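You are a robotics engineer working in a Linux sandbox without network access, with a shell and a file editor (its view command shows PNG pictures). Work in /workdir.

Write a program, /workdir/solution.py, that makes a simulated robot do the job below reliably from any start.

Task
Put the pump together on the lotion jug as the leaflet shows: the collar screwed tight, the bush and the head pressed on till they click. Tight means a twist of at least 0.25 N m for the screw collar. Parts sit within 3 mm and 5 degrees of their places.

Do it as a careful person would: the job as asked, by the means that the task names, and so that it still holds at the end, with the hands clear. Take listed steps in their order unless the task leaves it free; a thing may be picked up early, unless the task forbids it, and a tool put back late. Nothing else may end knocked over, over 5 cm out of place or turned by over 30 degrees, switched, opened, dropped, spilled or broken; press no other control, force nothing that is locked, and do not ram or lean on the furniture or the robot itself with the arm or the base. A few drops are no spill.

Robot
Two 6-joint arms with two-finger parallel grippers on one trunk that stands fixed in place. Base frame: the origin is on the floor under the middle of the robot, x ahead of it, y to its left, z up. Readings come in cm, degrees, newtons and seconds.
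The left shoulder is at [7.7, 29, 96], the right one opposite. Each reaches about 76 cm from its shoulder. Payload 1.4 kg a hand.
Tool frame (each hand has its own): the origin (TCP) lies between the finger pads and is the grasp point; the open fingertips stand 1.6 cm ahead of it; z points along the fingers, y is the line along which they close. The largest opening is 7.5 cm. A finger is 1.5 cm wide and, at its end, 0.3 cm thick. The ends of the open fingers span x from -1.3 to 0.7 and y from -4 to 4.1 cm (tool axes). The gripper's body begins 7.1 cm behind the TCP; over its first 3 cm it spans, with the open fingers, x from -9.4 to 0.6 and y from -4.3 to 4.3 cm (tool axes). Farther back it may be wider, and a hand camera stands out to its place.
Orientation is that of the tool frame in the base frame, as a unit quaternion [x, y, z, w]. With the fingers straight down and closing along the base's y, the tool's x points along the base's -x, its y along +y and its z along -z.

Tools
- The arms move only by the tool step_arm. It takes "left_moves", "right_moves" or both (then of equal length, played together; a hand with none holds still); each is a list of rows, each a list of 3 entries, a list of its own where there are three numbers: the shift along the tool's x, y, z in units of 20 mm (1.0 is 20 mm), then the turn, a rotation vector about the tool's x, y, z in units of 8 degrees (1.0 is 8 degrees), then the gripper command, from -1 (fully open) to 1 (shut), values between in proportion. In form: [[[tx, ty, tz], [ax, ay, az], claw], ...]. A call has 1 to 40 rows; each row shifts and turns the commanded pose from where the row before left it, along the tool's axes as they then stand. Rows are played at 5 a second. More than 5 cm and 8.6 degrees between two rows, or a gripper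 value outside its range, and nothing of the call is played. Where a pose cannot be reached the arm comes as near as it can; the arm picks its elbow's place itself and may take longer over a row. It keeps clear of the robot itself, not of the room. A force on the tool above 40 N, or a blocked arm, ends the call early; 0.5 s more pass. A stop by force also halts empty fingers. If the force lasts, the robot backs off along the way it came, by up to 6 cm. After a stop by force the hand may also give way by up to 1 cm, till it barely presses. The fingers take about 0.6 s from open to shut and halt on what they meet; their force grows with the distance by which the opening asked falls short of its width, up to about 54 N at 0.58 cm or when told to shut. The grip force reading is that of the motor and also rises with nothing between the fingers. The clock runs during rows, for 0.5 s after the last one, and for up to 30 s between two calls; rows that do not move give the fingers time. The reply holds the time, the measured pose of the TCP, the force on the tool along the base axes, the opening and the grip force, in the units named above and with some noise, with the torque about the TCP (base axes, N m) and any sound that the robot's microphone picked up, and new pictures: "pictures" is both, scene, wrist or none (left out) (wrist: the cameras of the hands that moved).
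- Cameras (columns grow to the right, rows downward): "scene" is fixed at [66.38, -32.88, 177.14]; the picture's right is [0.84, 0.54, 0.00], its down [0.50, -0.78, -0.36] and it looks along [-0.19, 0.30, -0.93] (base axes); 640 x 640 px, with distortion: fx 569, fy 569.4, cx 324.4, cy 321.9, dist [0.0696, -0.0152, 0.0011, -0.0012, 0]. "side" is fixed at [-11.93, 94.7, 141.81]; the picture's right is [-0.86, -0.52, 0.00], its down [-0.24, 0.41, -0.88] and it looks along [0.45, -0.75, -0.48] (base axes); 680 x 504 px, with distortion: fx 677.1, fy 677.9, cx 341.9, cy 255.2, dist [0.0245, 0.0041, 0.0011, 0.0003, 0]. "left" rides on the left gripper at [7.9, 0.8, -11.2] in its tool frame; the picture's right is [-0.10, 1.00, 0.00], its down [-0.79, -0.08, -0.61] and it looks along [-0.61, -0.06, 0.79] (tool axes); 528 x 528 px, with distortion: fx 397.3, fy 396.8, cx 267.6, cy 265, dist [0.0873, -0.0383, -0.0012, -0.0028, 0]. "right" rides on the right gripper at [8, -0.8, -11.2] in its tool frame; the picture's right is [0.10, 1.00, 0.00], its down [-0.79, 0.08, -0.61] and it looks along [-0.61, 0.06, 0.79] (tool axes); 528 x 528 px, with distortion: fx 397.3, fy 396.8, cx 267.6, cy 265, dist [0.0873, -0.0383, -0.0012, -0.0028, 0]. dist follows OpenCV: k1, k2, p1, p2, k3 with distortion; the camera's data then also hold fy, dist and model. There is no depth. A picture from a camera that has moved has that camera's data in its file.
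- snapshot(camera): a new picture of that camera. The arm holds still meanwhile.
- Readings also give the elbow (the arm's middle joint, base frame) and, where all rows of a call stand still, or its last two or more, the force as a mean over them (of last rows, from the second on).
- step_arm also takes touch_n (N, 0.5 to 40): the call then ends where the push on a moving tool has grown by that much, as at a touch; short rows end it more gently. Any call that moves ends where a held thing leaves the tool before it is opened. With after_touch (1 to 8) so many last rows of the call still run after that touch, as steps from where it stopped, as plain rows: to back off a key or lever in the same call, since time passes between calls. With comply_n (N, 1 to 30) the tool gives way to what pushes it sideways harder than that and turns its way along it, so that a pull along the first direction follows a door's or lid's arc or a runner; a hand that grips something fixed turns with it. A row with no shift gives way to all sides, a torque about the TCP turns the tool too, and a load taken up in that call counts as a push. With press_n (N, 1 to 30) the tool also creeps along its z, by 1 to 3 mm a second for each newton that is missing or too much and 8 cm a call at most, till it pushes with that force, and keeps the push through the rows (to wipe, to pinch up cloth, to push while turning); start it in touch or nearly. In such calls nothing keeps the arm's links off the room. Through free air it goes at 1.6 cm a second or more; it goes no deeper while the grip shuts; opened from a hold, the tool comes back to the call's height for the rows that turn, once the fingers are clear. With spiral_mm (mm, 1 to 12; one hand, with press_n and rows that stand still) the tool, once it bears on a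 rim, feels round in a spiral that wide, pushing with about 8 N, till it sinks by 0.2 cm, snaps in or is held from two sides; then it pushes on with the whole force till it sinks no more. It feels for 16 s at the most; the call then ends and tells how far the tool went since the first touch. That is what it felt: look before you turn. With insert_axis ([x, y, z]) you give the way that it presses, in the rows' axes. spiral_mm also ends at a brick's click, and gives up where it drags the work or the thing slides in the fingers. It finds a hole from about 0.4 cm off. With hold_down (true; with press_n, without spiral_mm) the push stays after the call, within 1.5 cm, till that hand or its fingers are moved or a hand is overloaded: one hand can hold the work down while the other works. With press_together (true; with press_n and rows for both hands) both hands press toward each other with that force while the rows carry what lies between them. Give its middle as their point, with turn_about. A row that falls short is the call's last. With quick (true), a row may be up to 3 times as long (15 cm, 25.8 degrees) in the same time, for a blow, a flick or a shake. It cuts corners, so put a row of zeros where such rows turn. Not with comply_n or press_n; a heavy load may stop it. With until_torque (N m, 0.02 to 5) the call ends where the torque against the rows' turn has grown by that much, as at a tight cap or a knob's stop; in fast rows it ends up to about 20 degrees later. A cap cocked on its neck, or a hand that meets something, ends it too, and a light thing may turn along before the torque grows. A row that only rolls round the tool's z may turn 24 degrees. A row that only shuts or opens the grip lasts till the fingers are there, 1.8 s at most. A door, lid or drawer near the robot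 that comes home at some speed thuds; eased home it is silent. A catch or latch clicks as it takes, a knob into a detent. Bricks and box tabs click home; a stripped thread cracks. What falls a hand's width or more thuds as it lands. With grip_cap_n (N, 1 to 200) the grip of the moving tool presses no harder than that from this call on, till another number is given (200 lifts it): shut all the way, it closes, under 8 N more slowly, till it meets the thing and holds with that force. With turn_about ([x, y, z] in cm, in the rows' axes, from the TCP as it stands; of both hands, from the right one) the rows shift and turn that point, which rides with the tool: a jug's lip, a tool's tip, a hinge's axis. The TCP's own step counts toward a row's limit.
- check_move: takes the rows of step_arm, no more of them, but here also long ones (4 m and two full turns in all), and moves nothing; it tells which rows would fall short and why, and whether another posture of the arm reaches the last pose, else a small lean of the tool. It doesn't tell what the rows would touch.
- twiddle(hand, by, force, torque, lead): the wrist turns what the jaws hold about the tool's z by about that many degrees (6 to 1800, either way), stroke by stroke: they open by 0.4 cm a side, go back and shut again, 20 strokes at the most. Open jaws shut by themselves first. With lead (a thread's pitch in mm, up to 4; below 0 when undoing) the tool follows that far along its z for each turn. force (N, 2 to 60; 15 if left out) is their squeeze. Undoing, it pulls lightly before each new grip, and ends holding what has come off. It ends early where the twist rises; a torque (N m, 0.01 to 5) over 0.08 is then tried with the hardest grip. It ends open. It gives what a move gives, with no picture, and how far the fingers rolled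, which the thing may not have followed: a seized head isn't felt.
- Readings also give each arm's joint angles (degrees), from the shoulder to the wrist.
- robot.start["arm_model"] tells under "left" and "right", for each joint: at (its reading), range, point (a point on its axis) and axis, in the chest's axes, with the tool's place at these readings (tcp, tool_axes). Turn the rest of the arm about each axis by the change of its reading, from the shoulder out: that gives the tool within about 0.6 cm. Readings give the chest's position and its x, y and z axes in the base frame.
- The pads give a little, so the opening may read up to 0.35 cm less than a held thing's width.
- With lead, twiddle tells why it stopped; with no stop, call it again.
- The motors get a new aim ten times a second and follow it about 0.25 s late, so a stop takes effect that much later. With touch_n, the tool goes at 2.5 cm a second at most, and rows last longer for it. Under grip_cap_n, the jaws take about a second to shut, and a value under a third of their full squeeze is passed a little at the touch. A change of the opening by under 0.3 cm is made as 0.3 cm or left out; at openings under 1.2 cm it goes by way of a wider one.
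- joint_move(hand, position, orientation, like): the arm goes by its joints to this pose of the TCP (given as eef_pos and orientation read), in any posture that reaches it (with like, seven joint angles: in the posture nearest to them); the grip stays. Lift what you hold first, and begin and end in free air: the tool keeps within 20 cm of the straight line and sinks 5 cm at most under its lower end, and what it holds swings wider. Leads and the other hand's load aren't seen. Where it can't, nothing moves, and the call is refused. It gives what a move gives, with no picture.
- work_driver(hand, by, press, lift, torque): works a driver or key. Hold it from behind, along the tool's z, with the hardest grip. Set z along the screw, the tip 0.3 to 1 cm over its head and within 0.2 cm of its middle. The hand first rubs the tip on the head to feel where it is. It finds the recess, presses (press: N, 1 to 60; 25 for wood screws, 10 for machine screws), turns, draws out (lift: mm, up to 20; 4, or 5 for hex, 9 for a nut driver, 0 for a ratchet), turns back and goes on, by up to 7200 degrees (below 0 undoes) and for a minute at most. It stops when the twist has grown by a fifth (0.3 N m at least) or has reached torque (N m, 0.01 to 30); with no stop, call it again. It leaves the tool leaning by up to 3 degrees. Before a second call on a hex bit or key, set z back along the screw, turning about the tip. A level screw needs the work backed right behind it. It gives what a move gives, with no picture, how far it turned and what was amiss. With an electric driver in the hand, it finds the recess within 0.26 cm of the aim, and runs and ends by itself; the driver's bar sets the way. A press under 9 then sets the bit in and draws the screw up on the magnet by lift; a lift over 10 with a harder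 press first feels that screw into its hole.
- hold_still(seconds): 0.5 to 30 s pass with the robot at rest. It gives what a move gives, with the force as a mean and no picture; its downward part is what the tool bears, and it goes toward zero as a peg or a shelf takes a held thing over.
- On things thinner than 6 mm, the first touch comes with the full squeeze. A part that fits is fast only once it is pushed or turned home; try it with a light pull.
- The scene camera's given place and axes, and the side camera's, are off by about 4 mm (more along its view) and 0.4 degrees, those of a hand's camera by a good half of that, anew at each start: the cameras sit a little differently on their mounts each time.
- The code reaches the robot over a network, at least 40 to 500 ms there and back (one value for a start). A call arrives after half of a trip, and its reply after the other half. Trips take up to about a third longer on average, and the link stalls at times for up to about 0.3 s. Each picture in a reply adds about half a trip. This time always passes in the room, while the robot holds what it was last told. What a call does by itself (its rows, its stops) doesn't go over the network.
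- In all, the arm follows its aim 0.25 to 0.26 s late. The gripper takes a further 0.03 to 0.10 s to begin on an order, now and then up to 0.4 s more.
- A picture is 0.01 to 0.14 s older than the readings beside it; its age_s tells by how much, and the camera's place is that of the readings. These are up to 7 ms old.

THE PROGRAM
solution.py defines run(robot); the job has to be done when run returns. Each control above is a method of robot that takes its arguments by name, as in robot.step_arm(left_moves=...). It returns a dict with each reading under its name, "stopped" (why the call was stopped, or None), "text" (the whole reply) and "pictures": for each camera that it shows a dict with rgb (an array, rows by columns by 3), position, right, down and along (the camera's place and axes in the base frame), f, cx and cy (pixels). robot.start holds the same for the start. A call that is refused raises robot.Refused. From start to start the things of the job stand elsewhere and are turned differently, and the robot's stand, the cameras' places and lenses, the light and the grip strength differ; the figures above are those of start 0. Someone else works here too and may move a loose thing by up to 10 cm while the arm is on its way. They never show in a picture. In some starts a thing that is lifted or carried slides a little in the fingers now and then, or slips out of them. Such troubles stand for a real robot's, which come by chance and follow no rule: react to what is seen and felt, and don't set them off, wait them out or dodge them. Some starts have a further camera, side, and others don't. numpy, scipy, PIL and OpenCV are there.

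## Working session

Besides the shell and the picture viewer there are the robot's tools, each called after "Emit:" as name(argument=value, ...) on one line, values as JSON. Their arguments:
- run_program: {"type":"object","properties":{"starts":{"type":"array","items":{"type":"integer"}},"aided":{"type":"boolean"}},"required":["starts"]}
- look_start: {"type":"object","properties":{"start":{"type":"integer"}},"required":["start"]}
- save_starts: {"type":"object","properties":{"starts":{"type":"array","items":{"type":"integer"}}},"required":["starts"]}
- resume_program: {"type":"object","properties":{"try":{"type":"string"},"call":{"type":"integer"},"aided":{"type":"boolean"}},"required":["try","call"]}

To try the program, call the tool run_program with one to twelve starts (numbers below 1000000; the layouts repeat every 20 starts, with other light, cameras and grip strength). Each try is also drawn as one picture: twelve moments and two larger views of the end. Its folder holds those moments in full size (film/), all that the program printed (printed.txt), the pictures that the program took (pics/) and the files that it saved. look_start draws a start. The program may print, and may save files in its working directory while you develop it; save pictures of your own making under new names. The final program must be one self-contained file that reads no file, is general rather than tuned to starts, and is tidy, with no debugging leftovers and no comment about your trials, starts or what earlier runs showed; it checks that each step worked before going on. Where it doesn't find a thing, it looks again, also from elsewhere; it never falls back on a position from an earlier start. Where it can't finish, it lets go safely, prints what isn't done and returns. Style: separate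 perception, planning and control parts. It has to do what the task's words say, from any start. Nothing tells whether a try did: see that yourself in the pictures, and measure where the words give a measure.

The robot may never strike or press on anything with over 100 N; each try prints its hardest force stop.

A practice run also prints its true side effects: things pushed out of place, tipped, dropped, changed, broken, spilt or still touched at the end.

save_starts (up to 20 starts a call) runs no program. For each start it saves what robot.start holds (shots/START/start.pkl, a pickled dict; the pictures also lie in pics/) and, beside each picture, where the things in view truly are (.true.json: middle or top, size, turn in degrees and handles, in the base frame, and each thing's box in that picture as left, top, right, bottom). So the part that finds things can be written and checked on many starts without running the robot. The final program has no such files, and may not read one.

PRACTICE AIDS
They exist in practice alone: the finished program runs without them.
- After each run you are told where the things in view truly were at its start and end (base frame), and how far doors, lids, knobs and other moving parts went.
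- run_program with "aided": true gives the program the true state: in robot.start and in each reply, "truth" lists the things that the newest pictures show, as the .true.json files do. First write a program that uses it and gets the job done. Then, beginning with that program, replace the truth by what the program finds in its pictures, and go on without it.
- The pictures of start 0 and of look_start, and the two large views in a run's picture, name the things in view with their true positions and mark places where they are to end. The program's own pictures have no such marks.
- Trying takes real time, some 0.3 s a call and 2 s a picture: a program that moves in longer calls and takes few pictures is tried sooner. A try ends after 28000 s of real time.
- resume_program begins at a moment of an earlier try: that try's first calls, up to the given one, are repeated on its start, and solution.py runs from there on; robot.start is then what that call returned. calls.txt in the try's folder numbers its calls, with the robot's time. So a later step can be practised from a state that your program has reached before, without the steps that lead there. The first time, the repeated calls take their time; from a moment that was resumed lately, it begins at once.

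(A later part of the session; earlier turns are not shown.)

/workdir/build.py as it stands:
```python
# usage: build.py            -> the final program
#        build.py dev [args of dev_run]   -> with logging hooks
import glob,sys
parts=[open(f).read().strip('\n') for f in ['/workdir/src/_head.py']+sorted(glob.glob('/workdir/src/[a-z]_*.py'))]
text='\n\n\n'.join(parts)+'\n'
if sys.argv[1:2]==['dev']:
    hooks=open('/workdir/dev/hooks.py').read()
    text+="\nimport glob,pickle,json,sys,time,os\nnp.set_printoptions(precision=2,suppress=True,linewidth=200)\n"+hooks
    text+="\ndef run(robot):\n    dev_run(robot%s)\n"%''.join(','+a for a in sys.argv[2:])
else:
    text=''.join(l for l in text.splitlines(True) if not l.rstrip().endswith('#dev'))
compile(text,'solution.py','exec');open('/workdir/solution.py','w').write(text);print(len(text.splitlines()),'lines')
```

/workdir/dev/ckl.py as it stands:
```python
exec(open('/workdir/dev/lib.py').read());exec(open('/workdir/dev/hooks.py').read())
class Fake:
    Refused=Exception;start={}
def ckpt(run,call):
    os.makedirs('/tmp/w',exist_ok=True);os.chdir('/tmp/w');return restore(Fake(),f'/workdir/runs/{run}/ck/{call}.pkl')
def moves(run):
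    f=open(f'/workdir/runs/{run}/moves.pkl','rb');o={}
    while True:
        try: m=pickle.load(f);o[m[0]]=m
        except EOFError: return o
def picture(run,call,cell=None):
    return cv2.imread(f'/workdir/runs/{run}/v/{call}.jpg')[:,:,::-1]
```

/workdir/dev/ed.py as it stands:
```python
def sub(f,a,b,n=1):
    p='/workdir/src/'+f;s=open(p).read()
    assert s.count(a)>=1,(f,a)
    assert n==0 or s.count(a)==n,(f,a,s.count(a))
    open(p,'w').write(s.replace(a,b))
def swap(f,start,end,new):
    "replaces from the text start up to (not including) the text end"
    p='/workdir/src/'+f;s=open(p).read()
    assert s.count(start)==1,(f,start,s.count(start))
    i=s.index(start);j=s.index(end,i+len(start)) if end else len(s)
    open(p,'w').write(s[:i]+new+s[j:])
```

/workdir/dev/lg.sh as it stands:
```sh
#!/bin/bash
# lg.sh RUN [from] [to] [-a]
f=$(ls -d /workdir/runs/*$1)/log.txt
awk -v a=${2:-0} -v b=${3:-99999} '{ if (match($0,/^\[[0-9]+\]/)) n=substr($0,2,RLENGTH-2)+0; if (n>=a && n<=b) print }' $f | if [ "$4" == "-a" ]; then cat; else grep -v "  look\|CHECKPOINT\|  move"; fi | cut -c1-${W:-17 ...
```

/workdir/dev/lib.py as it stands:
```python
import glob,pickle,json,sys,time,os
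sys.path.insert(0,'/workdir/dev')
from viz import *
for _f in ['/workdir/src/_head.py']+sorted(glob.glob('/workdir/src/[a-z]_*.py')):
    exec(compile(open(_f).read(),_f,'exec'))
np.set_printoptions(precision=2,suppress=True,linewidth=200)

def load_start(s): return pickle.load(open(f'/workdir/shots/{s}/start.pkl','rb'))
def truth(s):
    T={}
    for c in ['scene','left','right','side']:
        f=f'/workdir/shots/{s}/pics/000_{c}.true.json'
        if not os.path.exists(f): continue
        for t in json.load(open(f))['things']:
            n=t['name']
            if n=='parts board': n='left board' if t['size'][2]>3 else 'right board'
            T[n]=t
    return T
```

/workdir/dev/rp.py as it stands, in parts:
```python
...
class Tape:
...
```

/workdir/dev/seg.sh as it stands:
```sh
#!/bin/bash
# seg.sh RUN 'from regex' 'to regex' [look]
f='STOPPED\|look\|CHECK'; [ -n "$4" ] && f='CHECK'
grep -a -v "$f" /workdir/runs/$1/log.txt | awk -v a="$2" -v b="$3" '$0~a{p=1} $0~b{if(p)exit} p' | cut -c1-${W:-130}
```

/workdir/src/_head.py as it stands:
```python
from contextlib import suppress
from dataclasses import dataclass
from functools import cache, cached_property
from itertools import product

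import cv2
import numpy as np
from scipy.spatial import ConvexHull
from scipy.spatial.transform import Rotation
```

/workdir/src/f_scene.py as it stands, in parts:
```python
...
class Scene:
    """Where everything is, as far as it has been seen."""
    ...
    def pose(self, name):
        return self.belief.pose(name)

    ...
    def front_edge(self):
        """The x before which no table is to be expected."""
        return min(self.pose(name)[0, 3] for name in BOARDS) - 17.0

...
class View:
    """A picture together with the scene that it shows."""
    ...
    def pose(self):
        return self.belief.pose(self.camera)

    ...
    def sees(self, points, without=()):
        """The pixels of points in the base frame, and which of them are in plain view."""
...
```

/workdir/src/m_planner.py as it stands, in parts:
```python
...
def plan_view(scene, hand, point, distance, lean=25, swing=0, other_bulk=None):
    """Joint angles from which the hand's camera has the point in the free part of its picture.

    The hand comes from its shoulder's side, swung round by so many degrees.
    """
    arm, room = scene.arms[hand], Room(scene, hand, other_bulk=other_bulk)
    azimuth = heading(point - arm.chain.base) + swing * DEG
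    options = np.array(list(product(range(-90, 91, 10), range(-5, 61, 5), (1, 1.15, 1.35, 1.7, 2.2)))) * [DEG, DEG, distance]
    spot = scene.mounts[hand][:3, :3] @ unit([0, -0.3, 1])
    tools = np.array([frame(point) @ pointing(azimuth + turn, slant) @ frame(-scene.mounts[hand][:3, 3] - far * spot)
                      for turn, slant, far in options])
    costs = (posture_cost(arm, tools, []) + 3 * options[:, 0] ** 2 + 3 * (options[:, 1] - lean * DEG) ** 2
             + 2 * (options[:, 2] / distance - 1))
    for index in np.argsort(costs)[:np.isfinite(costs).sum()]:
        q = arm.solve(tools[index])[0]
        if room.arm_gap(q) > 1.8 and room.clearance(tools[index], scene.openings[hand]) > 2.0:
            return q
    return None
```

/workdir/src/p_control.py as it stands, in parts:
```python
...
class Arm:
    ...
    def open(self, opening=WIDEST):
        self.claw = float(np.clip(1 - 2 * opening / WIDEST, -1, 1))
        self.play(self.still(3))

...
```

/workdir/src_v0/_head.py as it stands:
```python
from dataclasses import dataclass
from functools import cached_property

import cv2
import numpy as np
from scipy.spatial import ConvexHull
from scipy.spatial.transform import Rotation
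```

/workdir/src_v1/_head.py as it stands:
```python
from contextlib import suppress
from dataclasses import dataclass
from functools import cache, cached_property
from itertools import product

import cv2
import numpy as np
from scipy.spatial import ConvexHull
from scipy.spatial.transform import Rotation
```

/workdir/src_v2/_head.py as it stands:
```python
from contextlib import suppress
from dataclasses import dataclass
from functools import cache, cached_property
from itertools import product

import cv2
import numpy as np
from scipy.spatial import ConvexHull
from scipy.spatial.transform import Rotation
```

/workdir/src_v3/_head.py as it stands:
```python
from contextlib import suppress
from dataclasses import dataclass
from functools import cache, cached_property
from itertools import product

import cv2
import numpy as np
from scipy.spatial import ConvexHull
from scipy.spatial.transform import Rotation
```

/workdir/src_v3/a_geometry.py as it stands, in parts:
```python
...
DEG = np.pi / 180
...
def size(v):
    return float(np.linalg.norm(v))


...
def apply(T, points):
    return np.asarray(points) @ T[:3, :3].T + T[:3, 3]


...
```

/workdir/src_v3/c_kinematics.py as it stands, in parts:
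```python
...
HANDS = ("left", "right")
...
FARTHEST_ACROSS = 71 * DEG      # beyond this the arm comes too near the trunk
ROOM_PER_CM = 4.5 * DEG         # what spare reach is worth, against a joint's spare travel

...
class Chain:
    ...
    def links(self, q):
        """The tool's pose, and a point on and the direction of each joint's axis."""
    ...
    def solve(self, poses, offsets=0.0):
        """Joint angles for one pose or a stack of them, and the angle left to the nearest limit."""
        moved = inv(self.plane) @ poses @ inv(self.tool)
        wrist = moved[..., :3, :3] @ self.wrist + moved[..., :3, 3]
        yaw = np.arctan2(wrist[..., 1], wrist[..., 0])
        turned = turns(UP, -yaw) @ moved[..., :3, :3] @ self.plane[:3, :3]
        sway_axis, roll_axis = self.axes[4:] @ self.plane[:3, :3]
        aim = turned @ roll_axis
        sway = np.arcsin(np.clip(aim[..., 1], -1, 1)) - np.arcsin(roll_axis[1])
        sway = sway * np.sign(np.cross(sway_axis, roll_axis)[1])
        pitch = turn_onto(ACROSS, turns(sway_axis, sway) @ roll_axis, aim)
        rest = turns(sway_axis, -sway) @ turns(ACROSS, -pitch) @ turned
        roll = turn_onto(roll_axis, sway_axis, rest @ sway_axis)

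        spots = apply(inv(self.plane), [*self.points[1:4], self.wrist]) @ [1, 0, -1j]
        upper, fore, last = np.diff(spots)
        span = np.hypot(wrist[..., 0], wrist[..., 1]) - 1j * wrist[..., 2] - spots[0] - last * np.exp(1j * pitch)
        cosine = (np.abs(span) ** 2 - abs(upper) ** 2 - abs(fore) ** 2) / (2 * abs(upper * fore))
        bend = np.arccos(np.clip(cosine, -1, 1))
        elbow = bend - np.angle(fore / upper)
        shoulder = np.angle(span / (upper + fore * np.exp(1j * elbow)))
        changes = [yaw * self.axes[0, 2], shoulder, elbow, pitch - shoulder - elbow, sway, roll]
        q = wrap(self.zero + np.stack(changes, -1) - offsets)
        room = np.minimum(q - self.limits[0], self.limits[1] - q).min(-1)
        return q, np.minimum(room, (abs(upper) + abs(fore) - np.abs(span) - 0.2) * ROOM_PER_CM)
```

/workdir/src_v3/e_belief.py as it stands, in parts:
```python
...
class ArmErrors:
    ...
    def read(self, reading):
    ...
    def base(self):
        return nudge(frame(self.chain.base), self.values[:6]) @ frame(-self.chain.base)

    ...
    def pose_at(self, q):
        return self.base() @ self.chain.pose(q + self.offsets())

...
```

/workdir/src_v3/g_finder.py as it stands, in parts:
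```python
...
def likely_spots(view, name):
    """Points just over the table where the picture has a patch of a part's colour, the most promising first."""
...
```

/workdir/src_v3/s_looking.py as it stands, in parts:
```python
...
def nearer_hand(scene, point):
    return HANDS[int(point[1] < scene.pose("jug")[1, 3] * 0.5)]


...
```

```bash
cd /workdir; for s in 227 229 230 232 233 234 235 237 238 228 222 223; do echo -n "$s:$(grep -a KNOWN runs/030_start$s/log.txt | cut -d' ' -f1)$(grep -a KNOWN runs/030_start$s/log.txt | grep -o "'[a-z ]*'" | wc -l) "; done; echo; W=150 dev/seg.sh 030_start234 'found' 'gasket On' | head -40;  sed -n '60,200p' src/g_finder.py
```

```text
227:[17]10 229:[22]10 230:[19]10 232:[17]10 233:[18]10 234:[108]9 235:[21]10 237:[18]10 238:[25]10 228:[21]10 222:[18]10 223:[28]10 
[7]   found bush [ 31.04 -20.88  75.7 ] tilt 0 support 0.80
[7]   found blue ball [ 36.14 -27.15  75.4 ] tilt 0 support 0.97
[9]   found barrel [53.   31.89 76.38] tilt 90 support 0.83
[9]   found steel ball [49.81 19.26 75.5 ] tilt 0 support 0.70
[11]   found gasket [35.27 23.31 75.75] tilt 0 support 0.85
[11]   found spring [31.83 34.74 77.05] tilt 0 support 0.47
[16]   found collar [ 50.66 -26.05  75.95] tilt 0 support 0.79
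[16]   found head [ 49.53 -33.67  76.2 ] tilt 0 support 0.89
[37]   found piston [27.79 13.17 77.49] tilt 0 support 0.75
[108] KNOWN ['gasket', 'barrel', 'steel ball', 'spring', 'piston', 'bush', 'collar', 'blue ball', 'head']
[108]    TRUTH gasket [37.3, 23.1, 75.7] tilt 0 yaw -89.00 @ 108 belief-true [-1.46  0.31  0.04]
[108]    TRUTH barrel [54.9, 31.6, 76.4] tilt 90 yaw 128.00 @ 108 belief-true [-1.51  0.42  0.03]
[108]    TRUTH steel ball [51.9, 19.0, 75.5] tilt 0 yaw 115.00 @ 108 belief-true [-1.39  0.36 -0.  ]
[108]    TRUTH spring [33.7, 34.5, 77.0] tilt 0 yaw 42.00 @ 108 belief-true [-1.47  0.28  0.05]
[108]    TRUTH piston [29.1, 13.0, 77.5] tilt 0 yaw -168.00 @ 108 belief-true [-1.31  0.19 -0.02]
[108]    TRUTH bush [32.7, -21.3, 75.7] tilt 0 yaw 140.00 @ 108 belief-true [-1.07  0.16 -0.04]
[108]    TRUTH collar [51.8, -26.3, 75.9] tilt 0 yaw 121.00 @ 108 belief-true [-1.1   0.21  0.06]
[108]    TRUTH blue ball [37.9, -27.5, 75.4] tilt 0 yaw 165.00 @ 108 belief-true [-1.05  0.19 -0.03]
[108]    TRUTH head [51.6, -35.5, 76.2] tilt 0 yaw 35.00 @ 108 belief-true [-0.98  0.27  0.01]
    free = view.sees(grid[::2, ::2], [name])[1].astype(np.uint8)
    free = cv2.erode(free, np.ones((2, 2))).repeat(2, 0).repeat(2, 1)[:grid.shape[0], :grid.shape[1]]
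    likeness = view.likeness(name, view.picture.project(apply(inv(view.pose), grid)))
    score = (cv2.GaussianBlur(likeness * free, (0, 0), 0.55 * radius / cell)
             - 1.3 * cv2.GaussianBlur(likeness, (0, 0), 1.8 * radius / cell))
    peaks = (score > 0.03) & (score == cv2.dilate(score, np.ones((7, 7))))
    return list(distinct(grid[peaks][np.argsort(-score[peaks])], 1, radius + 0.5, 6 if radius < 1.5 else 3))


def resting_poses(name):
    """The ways in which a part can lie on a level surface, with its middle over the origin."""
    part = PARTS[name]
    for down in part.rests:
        pose = frame(R=rot_between(down, -UP)) @ frame(-part.shape.centre)
        pose[2, 3] -= apply(pose, part.shape.corners)[:, 2].min()
        alike = part.form == "ball" or part.form == "round" and down in (UPRIGHT, UPSIDE_DOWN)
        for yaw in np.linspace(0, 2 * np.pi, 1 if alike else 12 + int(3 * part.shape.radius), endpoint=False):
            yield spin(yaw) @ pose


def guesses_at(view, name, spot):
    """Resting poses near a spot, each with how well it suits the picture's colours and lines."""
    shape, picture, back, eye = SHAPES[name], view.picture, inv(view.pose), view.pose[:3, 3]
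    reach, floor = 0.5 * shape.radius + 0.2, float(view.scene.support(spot))
    shifts = np.array([(x, y, 0) for x, y in product(np.linspace(-reach, reach, 11), repeat=2)])
    moves = (shifts @ back[:3, :3].T)[:, None]
    blur = 2 if reach / 5 * picture.focal[0] / size(spot - eye) < 3 else 4
    for rest in resting_poses(name):
        middle = eye + (spot - eye) * (floor + apply(rest, shape.centre)[2] - eye[2]) / (spot[2] - eye[2])
        pose = frame([*middle[:2], floor]) @ rest
        inside, around = (view.likeness(name, picture.project(points[::len(points) // 50 + 1] + moves)).mean(1)
                          for points in silhouette(shape, back @ pose))
        if (inside - around).max() > 0.15 and len(outline := Outline(picture, shape, back @ pose, most=70)) > 10:
            pixels = picture.project(apply(back @ pose, outline.points) + moves)
            lines = line_score(view.relief(name), pixels, outline.seen_at(back @ pose)[1], outline.weights, blur)
            score = lines + inside - around
            yield score.max(), frame(shifts[score.argmax()]) @ pose


def ways_to_lie(view, name, pose):
    """A guessed pose moved along the line of sight onto what is under it, level or propped up, with its doubts."""
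    points, sight = apply(pose, SHAPES[name].skin[:, 0]), view.pose[:3, 3] - pose[:3, 3]
    floors = np.unique(view.scene.support(points, fixtures=True))

    def resting_at(floor):
        return frame(sight / sight[2] * (floor - points[:, 2].min())) @ pose

    for floor in floors[:3]:
        yield resting_at(floor), level_doubts(name, pose, 0.4, 8), 0.06
    if not view.scene.lies_level(name, pose) or PARTS[name].form == "keyed" and tilt(pose) > 0.01:
        yield resting_at(floors[0] + 0.3), doubts(name, 0.4, 8, rolled=True), 0.0


def sightings(view, name):
    """The fits of a loose part that a picture bears out, each with its worth, its guess and that guess's doubts."""
    spots = [spot for spot in likely_spots(view, name) if size(spot - view.pose[:3, 3]) < FARTHEST]
    guesses = sorted((guess for spot in spots for guess in guesses_at(view, name, spot)), key=lambda guess: -guess[0])
    for pose, slack, bonus in [way for score, pose in guesses[:6] if score > 0.8 * guesses[0][0]
                               for way in ways_to_lie(view, name, pose)]:
        guess = inv(view.pose) @ pose
        covariance = restated(slack + doubts(name, 0.15, 0.7), guess)
        fit = view.fit(name, guess, covariance)
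        if fit.support < 0.35:
            continue
        fit = view.fit(name, fit.pose, covariance / 4)
        inside, around = view.colour_shares(name, fit.pose)
        strain = gap(guess, fit.pose) @ np.linalg.pinv(covariance) @ gap(guess, fit.pose)
        points = apply(view.pose @ fit.pose, SHAPES[name].skin[:, 0])
        sunk = np.mean(view.scene.support(points, fixtures=True) > points[:, 2] + 0.3)
        if (fit.support > (0.45 if shiny(name) else 0.62) and inside > max(0.3, (3.5 if shiny(name) else 1.8) * around)
                and strain < 18 and fit.count > 14 and fit.share_seen > 0.7 and fit.share_framed > 0.85):
            yield fit.support + 0.7 * (inside - around) - 0.004 * strain - sunk + bonus, fit, pose, slack


def find_part(view, name, beat=0.0):
    """Searches a picture for a loose part, and enters it in the scene if a fit beats the support given."""
    better = [sighting for sighting in sightings(view, name) if sighting[1].support > beat]
    _, fit, pose, slack = max(better, key=lambda sighting: sighting[0], default=[None] * 4)
    if fit is not None:
        view.belief.put(name, pose, slack + level_doubts(name, pose, 2.0, 30))
        view.take_in(name, fit)
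        view.measure(name)
    return fit is not None


def shows_at(view, name, point):
    """Whether a small part's colour shows in a level opening of its own size."""
    disc = SHAPES[name].skin[:, 0] * [0.8, 0.8, 0]
    pixels, seen = view.sees(point + disc + 0.05 * UP, [name])
    log("  shows", name, seen.mean(), view.likeness(name, pixels).mean())  #dev
    return seen.mean() > 0.5 and view.likeness(name, pixels[seen]).mean() > 0.12


def find_on_jug(views, name, poses):
    """Enters a part as resting on the jug, at the one of the poses that the pictures best bear out, if any."""
    belief, slack = views[0].belief, doubts(name, (0.15, 0.15, 0.25), (3, 3, 8), rolled=True)

    def worth(view, pose):
        guess = inv(view.pose) @ pose
        fit = view.fit(name, guess, restated(slack, guess))
        return min(fit.count / 80, 1) * (fit.support - 0.4 if view.bears_out(name, fit) else -0.15)

    scores = [sum(worth(view, pose) for view in views) for pose in poses]
    if max(scores) > 0.04:
        belief.put(name, inv(belief.pose("jug")) @ poses[np.argmax(scores)], slack, "jug")
        for view in views:
            view.measure(name)
    return max(scores) > 0.04
```

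```bash
cd /workdir; grep -a "clip" runs/030_start234/log.txt | grep -a -v look | cut -c1-150 | head; sed -n '48,60p' src/g_finder.py; cat > dev/t10.py <<'EOF'
exec(open('/workdir/dev/rp.py').read())
cell=ckpt('030_start234',108);sc=cell.scene;tape=Tape('030_start234',999);print(sc.front_edge())
import glob
out=[]
for n in range(1,108):
    if n in tape.lines: continue
    p=tape.pics[n-1-sum(c<n for c in tape.lines)];src=p.split('_')[-1][:-4]
    d=dict(json.load(open(p[:-3]+'json')),rgb=cv2.imread(p)[:,:,::-1]);v=View(sc,src,d)
    P=np.array([[24.7,-31,75.0]]);px,seen=v.sees(P)
    if seen[0]:
        print(n,src,px.round(),'dist %.0f'%size(P[0]-v.pose[:3,3]),[s.round() for s in likely_spots(v,'clip')][:3])
        x,y=px[0].astype(int);im=cv2.copyMakeBorder(d['rgb'],90,90,90,90,0)[y:y+180,x:x+180];out.append(im)
cv2.imwrite('/workdir/pics/v.png',np.hstack(out[:8])[:,:,::-1])
EOF
python dev/t10.py 2>&1 | tail -20
```

```text
[520] CHECKPOINT before search clip 520 real 879 cpu 98
[596]   found clip [ 23.98 -31.32  74.98] tilt 0 support 0.90
[596] clip OnJug r 3.1 44/10>27/10 h0.1 w2.6
[596] CHECKPOINT before take clip 596 real 942 cpu 107
[607] clip OnJug r 1.2 ->27/10 h0.1 w2.6
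[607] CHECKPOINT before put_on clip 607 real 950 cpu 108
[630]   on jug clip True ['0.78/146 0.73/151', '0.75/238 0.76/264']
[630] rests clip height -0.01 miss [0.1  0.03 0.  ] turn 2.97
[630]    TRUTH clip [43.2, -3.0, 90.2] tilt 0 yaw -90.00 @ 630 belief-true [-1.19  0.2  -0.03]
[630] CHECKPOINT clip 630 real 984 cpu 113
    for name, height, xs, ys in (("holder", 0, (-1.5, 1.5), (-1.5, 1.5)), ("leaflet", 0, (27, 45), (-18, 18)),
                                 ("left board", BOARD_THICKNESS, (-14, 16), (16, 44)),
                                 ("right board", BOARD_THICKNESS, (-14, 16), (-44, -16))):
        if unknown(name):
            find_furniture(view, name, height, np.add(xs, x), np.add(ys, y))
    return all(map(scene.knows, FURNITURE))


def likely_spots(view, name):
    """Points just over the table where the picture has a patch of a part's colour, the most promising first."""
    cell, radius = 0.3, min(SHAPES[name].radius, 3.0)
    grid = table_grid((view.scene.front_edge(), 90), (-62, 62), cell, 1.5)
    free = view.sees(grid[::2, ::2], [name])[1].astype(np.uint8)
23.275974561981926
5 scene [[178. 241.]] dist 151 [array([ 23., -31.,  76.])]
18 right [[273.  23.]] dist 28 [array([ 25., -31.,  76.])]
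29 side [[354. 420.]] dist 73 [array([ 25., -31.,  76.])]
41 side [[354. 420.]] dist 73 [array([ 25., -31.,  76.])]
```

View /workdir/pics/v.png

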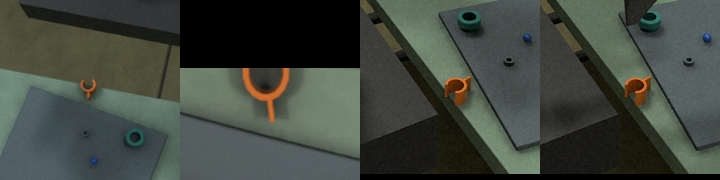

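```bash
cd /workdir; cat > dev/t10.py <<'EOF'
exec(open('/workdir/dev/rp.py').read())
cell=ckpt('030_start234',108);sc=cell.scene
for h in HANDS: print(h,sc.pose(h)[:3,3])
for x in (20,24,28,34,50,70,80,86):
    r=[]
    for y in range(-56,57,14):
        p=np.array([x,y,75.]);h=nearer_hand(sc,p);q=plan_view(sc,h,p,27,10)
        if q is None: r.append('   --   ')
        else:
            T=sc.arms[h].pose_at(q);r.append('%3.0f/%2.0f/%2.0f'%(q[5]/DEG,np.arccos(-T[2,2])/DEG,size(apply(T,sc.mounts[h][:3,3])-p)))
    print(x,' '.join(r))
EOF
python dev/t10.py 2>&1 | tail -10; python - <<'EOF'
exec(open('/workdir/dev/ed.py').read())
sub('m_planner.py','product(range(-90, 91, 10), range(-5, 61, 5), (1, 1.15','product(range(-140, 141, 10), range(-20, 61, 5), (1, 1.15')
EOF
python dev/t10.py 2>&1 | tail -8
```

```text
left [28.21 45.11 99.75]
right [ 64.79 -11.96  84.96]
20  -2/10/27  -2/ 0/27  -4/ 0/27  -7/ 5/27 -13/25/27  -0/ 5/27  -1/ 5/27  -3/ 0/27  -4/10/27
24  -2/10/27  -2/ 5/27  -4/ 0/27  -6/ 5/27  -1/10/27  -0/ 5/27  -1/ 0/27  -3/ 0/27  -3/10/27
28  -2/10/27  -3/ 5/27  -4/ 5/27  -6/10/27  -1/10/27  -1/ 5/27  -2/ 5/27  -3/ 5/27  -3/10/27
34  -3/10/27  -3/10/27  -4/10/27  -5/10/27  -1/10/27  -1/10/27  -2/10/27  -2/10/27  -3/10/27
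50  -4/15/27  -4/10/27  -4/10/27  -5/10/27 -12/15/27  -1/10/27  -2/10/27  -2/10/27  -2/15/27
70  -4/40/27  -4/35/27  -4/35/27  -4/35/27  -1/40/27  -2/35/27  -2/30/27  -2/30/27  -2/35/27
80  -4/45/36  -4/45/31  -4/45/31  -4/45/31  -2/45/36  -2/40/31  -2/40/31  -2/40/31  -2/45/31
86  -4/50/36  -4/45/36  -4/45/36  -5/45/36  -2/40/46  -2/45/36  -2/50/31  -2/45/36  -2/50/36
20  -2/10/27  -2/ 0/27  -4/ 0/27  -7/ 5/27 -13/25/27  -0/ 5/27  -1/ 5/27  -3/ 0/27  -4/10/27
24  -2/10/27  -2/ 5/27  -4/ 0/27  -6/ 5/27  -1/10/27  -0/ 5/27  -1/ 0/27  -3/ 0/27  -3/10/27
28  -2/10/27  -3/ 5/27  -4/ 5/27  -6/10/27  -1/10/27  -1/ 5/27  -2/ 5/27  -3/ 5/27  -3/10/27
34  -3/10/27  -3/10/27  -4/10/27  -5/10/27  -1/10/27  -1/10/27  -2/10/27  -2/10/27  -3/10/27
50  -4/15/27  -4/10/27  -4/10/27  -5/10/27 -12/15/27  -1/10/27  -2/10/27  -2/10/27  -2/15/27
70  -4/40/27  -4/35/27  -4/35/27  -4/35/27  -1/40/27  -2/35/27  -2/30/27  -2/30/27  -2/35/27
80  -4/45/36  -4/45/31  -4/45/31  -4/45/31  -2/45/36  -2/40/31  -2/40/31  -2/40/31  -2/45/31
86  -4/50/36  -4/45/36  -4/45/36  -5/45/36  -2/40/46  -2/45/36  -2/50/31  -2/45/36  -2/50/36
```

```bash
cd /workdir; python - <<'EOF'
exec(open('/workdir/dev/ed.py').read())
sub('m_planner.py','product(range(-140, 141, 10), range(-20, 61, 5), (1, 1.15','product(range(-90, 91, 10), range(-5, 61, 5), (1, 1.15')
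EOF
W=170 dev/lg.sh 030_start234 36 50 -a; grep -a "^\[\(3[89]\|4[0-9]\)\]" runs/030_start234/replies.txt | awk -F'|' '{printf "%s",substr($1,1,50); for(i=2;i<=NF;i++) if ($i ~ /right_joint a|reach|right_eef|left_eef/) printf "%s|", $i; print ""}' | cut -c1-300; W=170 dev/lg.sh 030_start234 520 530 -a
```

```text
[37]   look left holder 0.62/4/167, left board 0.70/6/320, jug? 0.46/0/12, gasket 0.76/1/280, barrel 0.74/2/116, steel ball 0.65/1/36, spring 0.68/2/320
[37]   found piston [27.79 13.17 77.49] tilt 0 support 0.75
[45]   look left holder? 0.46/0/297, left board 0.99/0/87, right board 0.85/3/134, jug 0.59/2/158, jug 0.59/1/157, gasket 0.69/1/57, piston 0.64/3/320
[47]   look left holder 0.67/1/106, left board 0.72/3/320, gasket 0.74/1/263, barrel? 0.70/0/26, steel ball 0.60/0/32, steel ball 0.67/0/32, spring 0.63/1/320, piston 0.7
[49]   look left left board 0.74/3/320, gasket 0.67/0/73, barrel 0.51/0/73, barrel 0.59/1/46, spring 0.72/1/320
[38] step_arm {'left_moves': 15, 'pictures': 'none left_eef_pos: [29.47, 46.22, 100.52] | right_eef_pos: [28.93, -44.97, 99.87] | right_joint angles: [-30.9, 0.9, 0.0, 98.5, 71.3, 88.7, -19.8] |
[40] step_arm {'right_moves': 11, 'pictures': 'non left_eef_pos: [29.47, 46.22, 100.53] | right_eef_pos: [22.13, -31.86, 90.08] | right_joint angles: [-4.5, -16.7, 0.0, 136.3, 55.8, 90.8, -4.5] | right hand out of reach, approached as far as the arm can: row 9 (row 9: the arm would meet the robot's 
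[42] step_arm {'right_moves': 4, 'pictures': 'none left_eef_pos: [29.48, 46.22, 100.53] | right_eef_pos: [22.18, -31.85, 90.05] | right_joint angles: [-4.4, -16.7, 0.0, 136.4, 55.6, 90.8, -4.4] | right hand out of reach, approached as far as the arm can: row 1 (row 1: the arm would meet the robot's 
[43] step_arm {'right_moves': 12, 'pictures': 'non left_eef_pos: [29.49, 46.22, 100.54] | right_eef_pos: [28.91, -45.19, 100.12] | right_joint angles: [-31.1, 1.2, 0.0, 97.8, 71.8, 88.9, -19.7] |
[44] step_arm {'left_moves': 21, 'pictures': 'none left_eef_pos: [29.19, 8.73, 88.97] | right_eef_pos: [28.91, -45.21, 100.14] | right_joint angles: [-31.1, 1.2, 0.0, 97.7, 71.9, 88.9, -19.8] |
[46] step_arm {'left_moves': 10, 'pictures': 'none left_eef_pos: [28.81, 24.38, 88.81] | right_eef_pos: [28.92, -45.21, 100.15] | right_joint angles: [-31.1, 1.2, 0.0, 97.6, 71.9, 88.9, -19.8] |
[48] step_arm {'left_moves': 11, 'pictures': 'none left_eef_pos: [29.2, 39.43, 88.94] | right_eef_pos: [28.93, -45.21, 100.15] | right_joint angles: [-31.1, 1.2, 0.0, 97.6, 71.9, 88.9, -19.8] |
[520]   look right holder 0.89/1/36, left board 0.80/1/320, leaflet 0.67/3/119, jug 0.74/4/246, barrel? 0.81/0/57, piston 0.92/1/151, bush 0.74/2/248, collar 0.80/0/320
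[520]   shows blue ball 1.00 0.27
[520] rests blue ball height 0.00 miss [-0. -0.  0.] turn 0.00
[520]    TRUTH blue ball [42.5, -3.0, 91.8] tilt 20 yaw -167.00 @ 520 belief-true [-1.13  0.21  0.02]
[520] CHECKPOINT blue ball 520 real 879 cpu 98
[520] CHECKPOINT before search clip 520 real 879 cpu 98
[529]   look left holder 0.83/2/217, left board 0.90/1/97, right board 0.74/18/205, leaflet 0.92/6/29, jug? 0.25/0/47
```

```bash
cd /workdir; cat runs/0[2-9]*/replies.txt | grep -a "out of reach" | awk -F'|' '{for(i=2;i<=NF;i++) if ($i ~ /out of reach/) {split($i,a,"hand"); h=a[1]; gsub(/ /,"",h); t=$i; sub(/.*\(row [0-9]*: /,"",t)}; for(i=2;i<=NF;i++) if ($i ~ h"_joint a" || $i ~ h"_eef") printf "%s", $i; print " "t}' | grep -v "take that pose from this posture; short by 0.0" | cut -c1-260; python - <<'EOF'
exec(open('/workdir/dev/lib.py').read())
st=load_start(100);sc=Scene(st);c=sc.arms['right'].chain
print(c.limits/DEG,c.points)
for q in ([-4.5,-16.7,136.3,55.8,90.8,-4.5],):
    print(c.links(np.array(q)*DEG)[1], apply(c.pose(np.array(q)*DEG),sc.mounts['right'][:3,3]))
EOF
```

```text
 left_eef_pos: [31.71, 36.64, 81.15]  left_joint angles: [-17.8, -5.7, 0.0, 159.5, -10.8, 83.8, -3.2]  the arm would meet the robot's body; short by 0.4 cm and 1.0 degrees) 
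 left_eef_pos: [36.3, 18.72, 102.75]  left_joint angles: [14.2, -4.9, 0.0, 100.9, 57.0, 70.4, -29.9]  the arm would meet the other arm; short by 1.8 cm and 4.0 degrees) 
 right_eef_pos: [33.79, 9.73, 80.54]  right_joint angles: [55.2, 42.8, 0.0, 87.2, 25.6, 91.6, 4.7]  the arm would meet the other arm; short by 1.7 cm and 1.0 degrees) 
 left_eef_pos: [36.31, 18.72, 102.75]  left_joint angles: [14.2, -4.9, 0.0, 101.0, 56.9, 70.4, -29.9]  the arm would meet the other arm; short by 1.9 cm and 4.0 degrees) 
 right_eef_pos: [33.83, 9.8, 80.65]  right_joint angles: [55.1, 42.7, 0.0, 87.1, 25.7, 91.6, 4.7]  the arm would meet the other arm; short by 1.9 cm and 1.0 degrees) 
 left_eef_pos: [36.31, 18.72, 102.75]  left_joint angles: [14.2, -5.0, 0.0, 101.0, 56.9, 70.4, -29.9]  the arm would meet the other arm; short by 1.9 cm and 4.0 degrees) 
 right_eef_pos: [33.86, 9.82, 80.73]  right_joint angles: [55.1, 42.6, 0.0, 87.1, 25.7, 91.6, 4.7]  the arm would meet the other arm; short by 1.9 cm and 1.0 degrees) 
 right_eef_pos: [38.04, 1.14, 96.95]  right_joint angles: [55.2, 22.0, 0.0, 87.2, 44.0, 110.8, -39.1]  the arm would meet the other arm; short by 0.5 cm and 4.0 degrees) 
 left_eef_pos: [40.79, 15.38, 108.23]  left_joint angles: [15.7, 19.7, 0.0, 58.3, 87.8, 61.1, -62.1]  joint 4 at its end (1 is at the shoulder); short by 0.4 cm and 0.0 degrees) 
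 left_eef_pos: [40.14, 13.64, 106.52]  left_joint angles: [19.8, 15.5, 0.0, 68.1, 78.2, 65.2, -52.6]  the arm would meet the other arm; short by 0.6 cm and 2.0 degrees) 
 right_eef_pos: [38.0, 0.9, 96.85]  right_joint angles: [55.1, 21.9, 0.0, 87.5, 44.2, 110.9, -39.7]  the arm would meet the other arm; short by 0.8 cm and 5.0 degrees) 
 right_eef_pos: [38.42, 0.79, 96.98]  right_joint angles: [55.0, 22.7, 0.0, 86.4, 45.1, 111.9, -41.7]  the arm would meet the other arm; short by 0.4 cm and 3.0 degrees) 
 left_eef_pos: [41.16, 13.27, 104.84]  left_joint angles: [18.7, 17.6, 0.0, 69.6, 76.5, 61.7, -58.9]  the arm would meet the other arm; short by 0.4 cm and 0.0 degrees) 
 right_eef_pos: [54.13, -12.93, 94.29]  right_joint angles: [23.4, 32.7, 0.0, 136.1, -86.9, 101.6, -0.9]  joint 4 at its end (1 is at the shoulder); short by 0.4 cm and 1.0 degrees) 
 left_eef_pos: [29.07, -17.14, 82.62]  left_joint angles: [76.2, 57.5, 0.0, 63.1, 49.6, 115.8, -81.2]  the arm would meet the robot's body; short by 1.6 cm and 5.0 degrees) 
 left_eef_pos: [29.07, -17.18, 82.57]  left_joint angles: [76.2, 57.6, 0.0, 63.1, 49.4, 115.9, -81.4]  the arm would meet the robot's body; short by 1.4 cm and 4.0 degrees) 
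 left_eef_pos: [29.09, -17.16, 82.54]  left_joint angles: [76.2, 57.6, 0.0, 63.1, 49.4, 115.9, -81.4]  the arm would meet the robot's body; short by 1.3 cm and 4.0 degrees) 
 left_eef_pos: [29.09, -17.16, 82.53]  left_joint angles: [76.2, 57.6, 0.0, 63.1, 49.3, 115.9, -81.4]  the arm would meet the robot's body; short by 1.3 cm and 4.0 degrees) 
 left_eef_pos: [29.09, -17.16, 82.51]  left_joint angles: [76.2, 57.6, 0.0, 63.1, 49.3, 115.9, -81.4]  the arm would meet the robot's body; short by 1.4 cm and 4.0 degrees) 
 left_eef_pos: [29.09, -17.16, 82.5]  left_joint angles: [76.2, 57.6, 0.0, 63.1, 49.3, 116.0, -81.4]  the arm would meet the robot's body; short by 1.5 cm and 4.0 degrees) 
 left_eef_pos: [29.1, -17.15, 82.49]  left_joint angles: [76.2, 57.6, 0.0, 63.1, 49.3, 116.0, -81.4]  the arm would meet the robot's body; short by 1.4 cm and 4.0 degrees) 
 left_eef_pos: [29.1, -17.15, 82.49]  left_joint angles: [76.2, 57.7, 0.0, 63.1, 49.3, 116.0, -81.5]  the arm would meet the robot's body; short by 1.3 cm and 4.0 degrees) 
 left_eef_pos: [29.1, -17.15, 82.48]  left_joint angles: [76.2, 57.7, 0.0, 63.1, 49.3, 116.0, -81.5]  the arm would meet the robot's body; short by 1.3 cm and 4.0 degrees) 
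 left_eef_pos: [29.1, -17.15, 82.47]  left_joint angles: [76.2, 57.7, 0.0, 63.1, 49.3, 116.0, -81.5]  the arm would meet the robot's body; short by 1.4 cm and 4.0 degrees) 
 left_eef_pos: [29.1, -17.15, 82.47]  left_joint angles: [76.2, 57.7, 0.0, 63.1, 49.3, 116.0, -81.5]  the arm would meet the robot's body; short by 1.4 cm and 4.0 degrees) 
 left_eef_pos: [29.1, -17.15, 82.47]  left_joint angles: [76.2, 57.7, 0.0, 63.1, 49.2, 116.0, -81.5]  the arm would meet the robot's body; short by 1.3 cm and 4.0 degrees) 
 left_eef_pos: [29.1, -17.16, 82.46]  left_joint angles: [76.2, 57.7, 0.0, 63.1, 49.2, 116.0, -81.5]  the arm would meet the robot's body; short by 1.4 cm and 4.0 degrees) 
 left_eef_pos: [29.11, -17.16, 82.46]  left_joint angles: [76.2, 57.7, 0.0, 63.1, 49.2, 116.0, -81.5]  the arm would meet the robot's body; short by 1.3 cm and 4.0 degrees) 
 left_eef_pos: [29.11, -17.16, 82.46]  left_joint angles: [76.2, 57.7, 0.0, 63.1, 49.2, 116.1, -81.5]  the arm would meet the robot's body; short by 1.4 cm and 4.0 degrees) 
 left_eef_pos: [29.11, -17.16, 82.46]  left_joint angles: [76.2, 57.7, 0.0, 63.1, 49.2, 116.1, -81.5]  the arm would meet the robot's body; short by 1.3 cm and 4.0 degrees) 
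 left_eef_pos: [29.11, -17.16, 82.46]  left_joint angles: [76.2, 57.7, 0.0, 63.1, 49.2, 116.1, -81.5]  the arm would meet the robot's body; short by 1.4 cm and 4.0 degrees) 
 left_eef_pos: [29.11, -17.16, 82.46]  left_joint angles: [76.2, 57.7, 0.0, 63.2, 49.2, 116.1, -81.5]  the arm would meet the robot's body; short by 1.4 cm and 4.0 degrees) 
 left_eef_pos: [29.11, -17.17, 82.46]  left_joint angles: [76.2, 57.7, 0.0, 63.2, 49.2, 116.1, -81.6]  the arm would meet the robot's body; short by 1.3 cm and 4.0 degrees) 
 left_eef_pos: [29.11, -17.17, 82.45]  left_joint angles: [76.2, 57.7, 0.0, 63.2, 49.2, 116.1, -81.6]  the arm would meet the robot's body; short by 1.4 cm and 4.0 degrees) 
 right_eef_pos: [22.13, -31.86, 90.08]  right_joint angles: [-4.5, -16.7, 0.0, 136.3, 55.8, 90.8, -4.5]  the arm would meet the robot's body; short by 1.5 cm and 1.0 degrees) 
 right_eef_pos: [22.18, -31.85, 90.05]  right_joint angles: [-4.4, -16.7, 0.0, 136.4, 55.6, 90.8, -4.4]  the arm would meet the robot's body; short by 0.6 cm and 3.0 degrees) 
 right_eef_pos: [22.16, -31.78, 90.2]  right_joint angles: [-4.4, -16.6, 0.0, 136.1, 56.0, 90.6, -4.6]  the arm would meet the robot's body; short by 1.2 cm and 1.0 degrees) 
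 right_eef_pos: [22.15, -31.78, 90.1]  right_joint angles: [-4.4, -16.7, 0.0, 136.3, 55.7, 90.6, -4.7]  the arm would meet the robot's body; short by 0.5 cm and 2.0 degrees) 
[[-148.  -88.    2.  -88.    2. -118.]
 [  71.  118.  156.   88.  178.  118.]] [[  6.01 -29.98  91.92]
 [  7.74 -30.99  96.01]
 [  9.96 -32.28 122.28]
 [ 31.64 -44.94 124.73]
 [ 35.03 -46.92 117.32]
 [ 31.61 -44.94 113.8 ]]
[[  6.01 -29.98  91.92]
 [  8.01 -30.13  96.01]
 [  0.45 -29.54 121.29]
 [ 24.64 -31.44 114.41]
 [ 29.15 -31.79 107.35]
 [ 25.51 -31.55 103.52]] [ 13.29 -32.35 100.69]
```

```bash
cd /workdir; python - <<'EOF'
exec(open('/workdir/dev/ed.py').read())
F='c_kinematics.py'
sub(F,'''        return q, np.minimum(room, (abs(upper) + abs(fore) - np.abs(span) - 0.2) * ROOM_PER_CM)
''','''        camera = poses[..., :2, :] @ CAMERA_PLACE - self.base[:2]
        spare = np.minimum(abs(upper) + abs(fore) - np.abs(span) - 0.2, np.linalg.norm(camera, axis=-1) - SHOULDER_GAP)
        return q, np.minimum(room, spare * ROOM_PER_CM)
''')
sub(F,'''ROOM_PER_CM = ''','''CAMERA_PLACE = np.array([8.0, 0.0, -11.2, 1.0])
SHOULDER_GAP = 10.0             # how far the hand's camera has to keep from the upright through the shoulder
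ROOM_PER_CM = ''')
EOF
python dev/t10.py 2>&1 | tail -8 | head -4; (OMP_NUM_THREADS=1 timeout 500 python dev/t6.py 0,1,2,3,4,5,6,7,8,9 > /tmp/a.txt 2>&1 &  OMP_NUM_THREADS=1 timeout 500 python dev/t6.py 10,11,12,13,14,15,16,17,18,19 > /tmp/b.txt 2>&1; wait); cat /tmp/a.txt /tmp/b.txt | sed 's/OnTable //g; s/OnJug //g; s/ h0.0//g; s/RELAY/R/g' | cut -c1-330
```

```text
20  -2/10/27   6/ 5/27  62/15/31  -6/ 5/27 -13/25/27  -1/ 5/27  80/20/31 -26/ 5/27  -3/ 5/27
24  -2/10/27  -2/ 5/27  -4/ 5/27  -6/ 0/27  -1/10/27  -1/ 5/27 -24/ 5/27  -3/ 5/27  -3/10/27
28  -2/10/27  -3/ 0/27  -4/ 5/27  -6/ 5/27  -1/10/27  -1/ 5/27  -2/ 5/27  -3/ 0/27  -3/10/27
34  -3/10/27  -3/10/27  -4/ 5/27  -5/10/27  -1/10/27  -1/10/27  -2/ 5/27  -2/10/27  -3/10/27
0 barrel R l 5.1 4/26>24/26 w3.2 to [40. 42.] tilt 84 then l 3.0 24/4>-20/80 h3.4 w3.2 (5s) | press r20 | screw r20 | clip R r 4.6 -41/30>-70/30 w2.6 to [ 38. -23.] tilt 0 then r 1.2 80/30>0/30 h0.1 w2.6 (2s)
1 press r25 | screw r20 | head R r 2.6 -21/0>79/0 w3.8 to [ 43. -24.] tilt 0 then r 0.8 -41/30>43/30 w3.8 (3s)
2 barrel l 4.2 -59/16>-90/80 h3.4 w3.2 (1s) | bush R r 3.8 88/20>-42/41 w3.2 to [ 38. -20.] tilt 69 then r 0.9 -42/19>50/50 h0.7 w3.2 (3s) | press l15 | screw l10
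3 barrel R l 7.0 -7/46>-30/8 w0.3 to [44. 28.] tilt 84 then l 3.0 60/4>-51/80 h3.4 w3.2 (4s) | press r25 | screw r20
4 press l20 | screw l20 | head R r 3.1 102/10>-38/10 w3.8 to [ 43. -24.] tilt 0 then r 0.6 22/30>31/30 w3.8 (3s)
5 barrel R l 8.4 -104/29>18/31 w0.3 to [61. 15.] tilt 84 then l 3.6 -73/17>80/70 h3.4 w3.2 (4s) | press l15 | screw l10 | clip R r 3.1 -10/0>105/0 w2.6 to [ 39. -17.] tilt 0 then l 0.9 -60/30>0/30 h0.1 w2.6 (2s)
6 press r15 | screw r10
7 press r15 | screw r10
8 barrel R l 13.3 64/47>24/26 w1.0 to [46. 11.] tilt 84 then l 3.2 23/11>-40/80 h3.4 w3.2 (3s) | press r30 | screw r30 | head R r 3.7 -21/40>49/40 w3.8 to [ 49. -29.] tilt 0 then r 0.9 -41/40>45/40 w3.8 (3s)
9 barrel R l 5.7 7/16>-12/16 w3.2 to [40. 11.] tilt 84 then l 3.1 -12/4>-21/80 h3.4 w3.2 (4s) | press r20 | screw r15
10 barrel l 5.0 -30/0>-100/90 h4.0 w3.2 (3s) | press r10 | screw r10
11 barrel l 5.9 -53/43>89/40 h4.0 w3.2 (3s) | spring R l 4.0 16/10>-76/10 w2.5 to [52. 28.] tilt 90 then l 1.7 104/30>-31/60 h4.8 w2.5 (3s) | press r30 | screw r30 | clip R r 7.9 38/40>-25/40 w2.6 to [ 44. -23.] tilt 0 then r 1.3 35/40>14/40 h0.1 w2.6 (2s) | head R r 2.7 79/0>-38/0 w3.8 to [ 49. -25.] tilt 0 then r 0.6 7/40>14/4
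12 barrel l 3.9 -26/6>-10/90 h4.0 w3.2 (0s) | spring l 4.6 -18/50>80/40 h4.8 w2.5 (0s) | press r20 | screw r15 | clip R r 3.2 -25/10>85/10 w2.6 to [ 38. -26.] tilt 0 then r 1.0 -50/20>30/20 h0.1 w2.6 (2s)
13 barrel l 4.4 34/11>-80/80 h3.4 w3.2 (0s) | press l15 | screw l10 | head r 4.2 -46/20>165/20 w3.8 (0s)
14 barrel l 6.5 38/20>-90/90 h3.4 w3.2 (3s) | press r15 | screw r10
15 barrel R l 6.1 32/38>84/46 w3.2 to [51. 45.] tilt 84 then l 3.3 83/11>-40/80 h3.4 w3.2 (3s) | press r20 | screw r15 | head R r 3.0 -27/30>-49/30 w3.8 to [ 47. -24.] tilt 0 then r 0.6 86/20>0/20 w3.8 (3s)
16 barrel R l 5.5 32/19>24/26 w3.2 to [38. 45.] tilt 84 then l 3.2 24/4>-70/80 h3.4 w3.2 (4s) | piston R l 4.9 -5/26>63/26 w1.8 to [42. 25.] tilt 94 then l 2.1 63/24>-30/70 h0.2 w1.8 (2s) | press r15 | screw r10
17 press l15 | screw l15 | clip r 3.8 -6/20>150/20 h0.1 w2.6 (0s)
18 barrel R l 5.3 37/5>-84/6 w3.2 to [42. 33.] tilt 84 then l 3.0 96/4>-40/80 h3.4 w3.2 (4s) | press r20 | screw r20 | clip R r 4.3 -9/40>50/40 w2.6 to [ 42. -32.] tilt 0 then r 1.2 -70/30>30/30 h0.1 w2.6 (2s)
19 barrel R l 6.7 -43/38>54/6 w0.3 to [44. 36.] tilt 84 then l 2.8 -36/4>-40/80 h3.4 w3.2 (5s) | steel ball l 5.1 50/35>-40/50 h7.9 w1.4 (2s) | press r25 | screw r20
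```

```bash
cd /workdir; python build.py dev
```

```text
2831 lines
```

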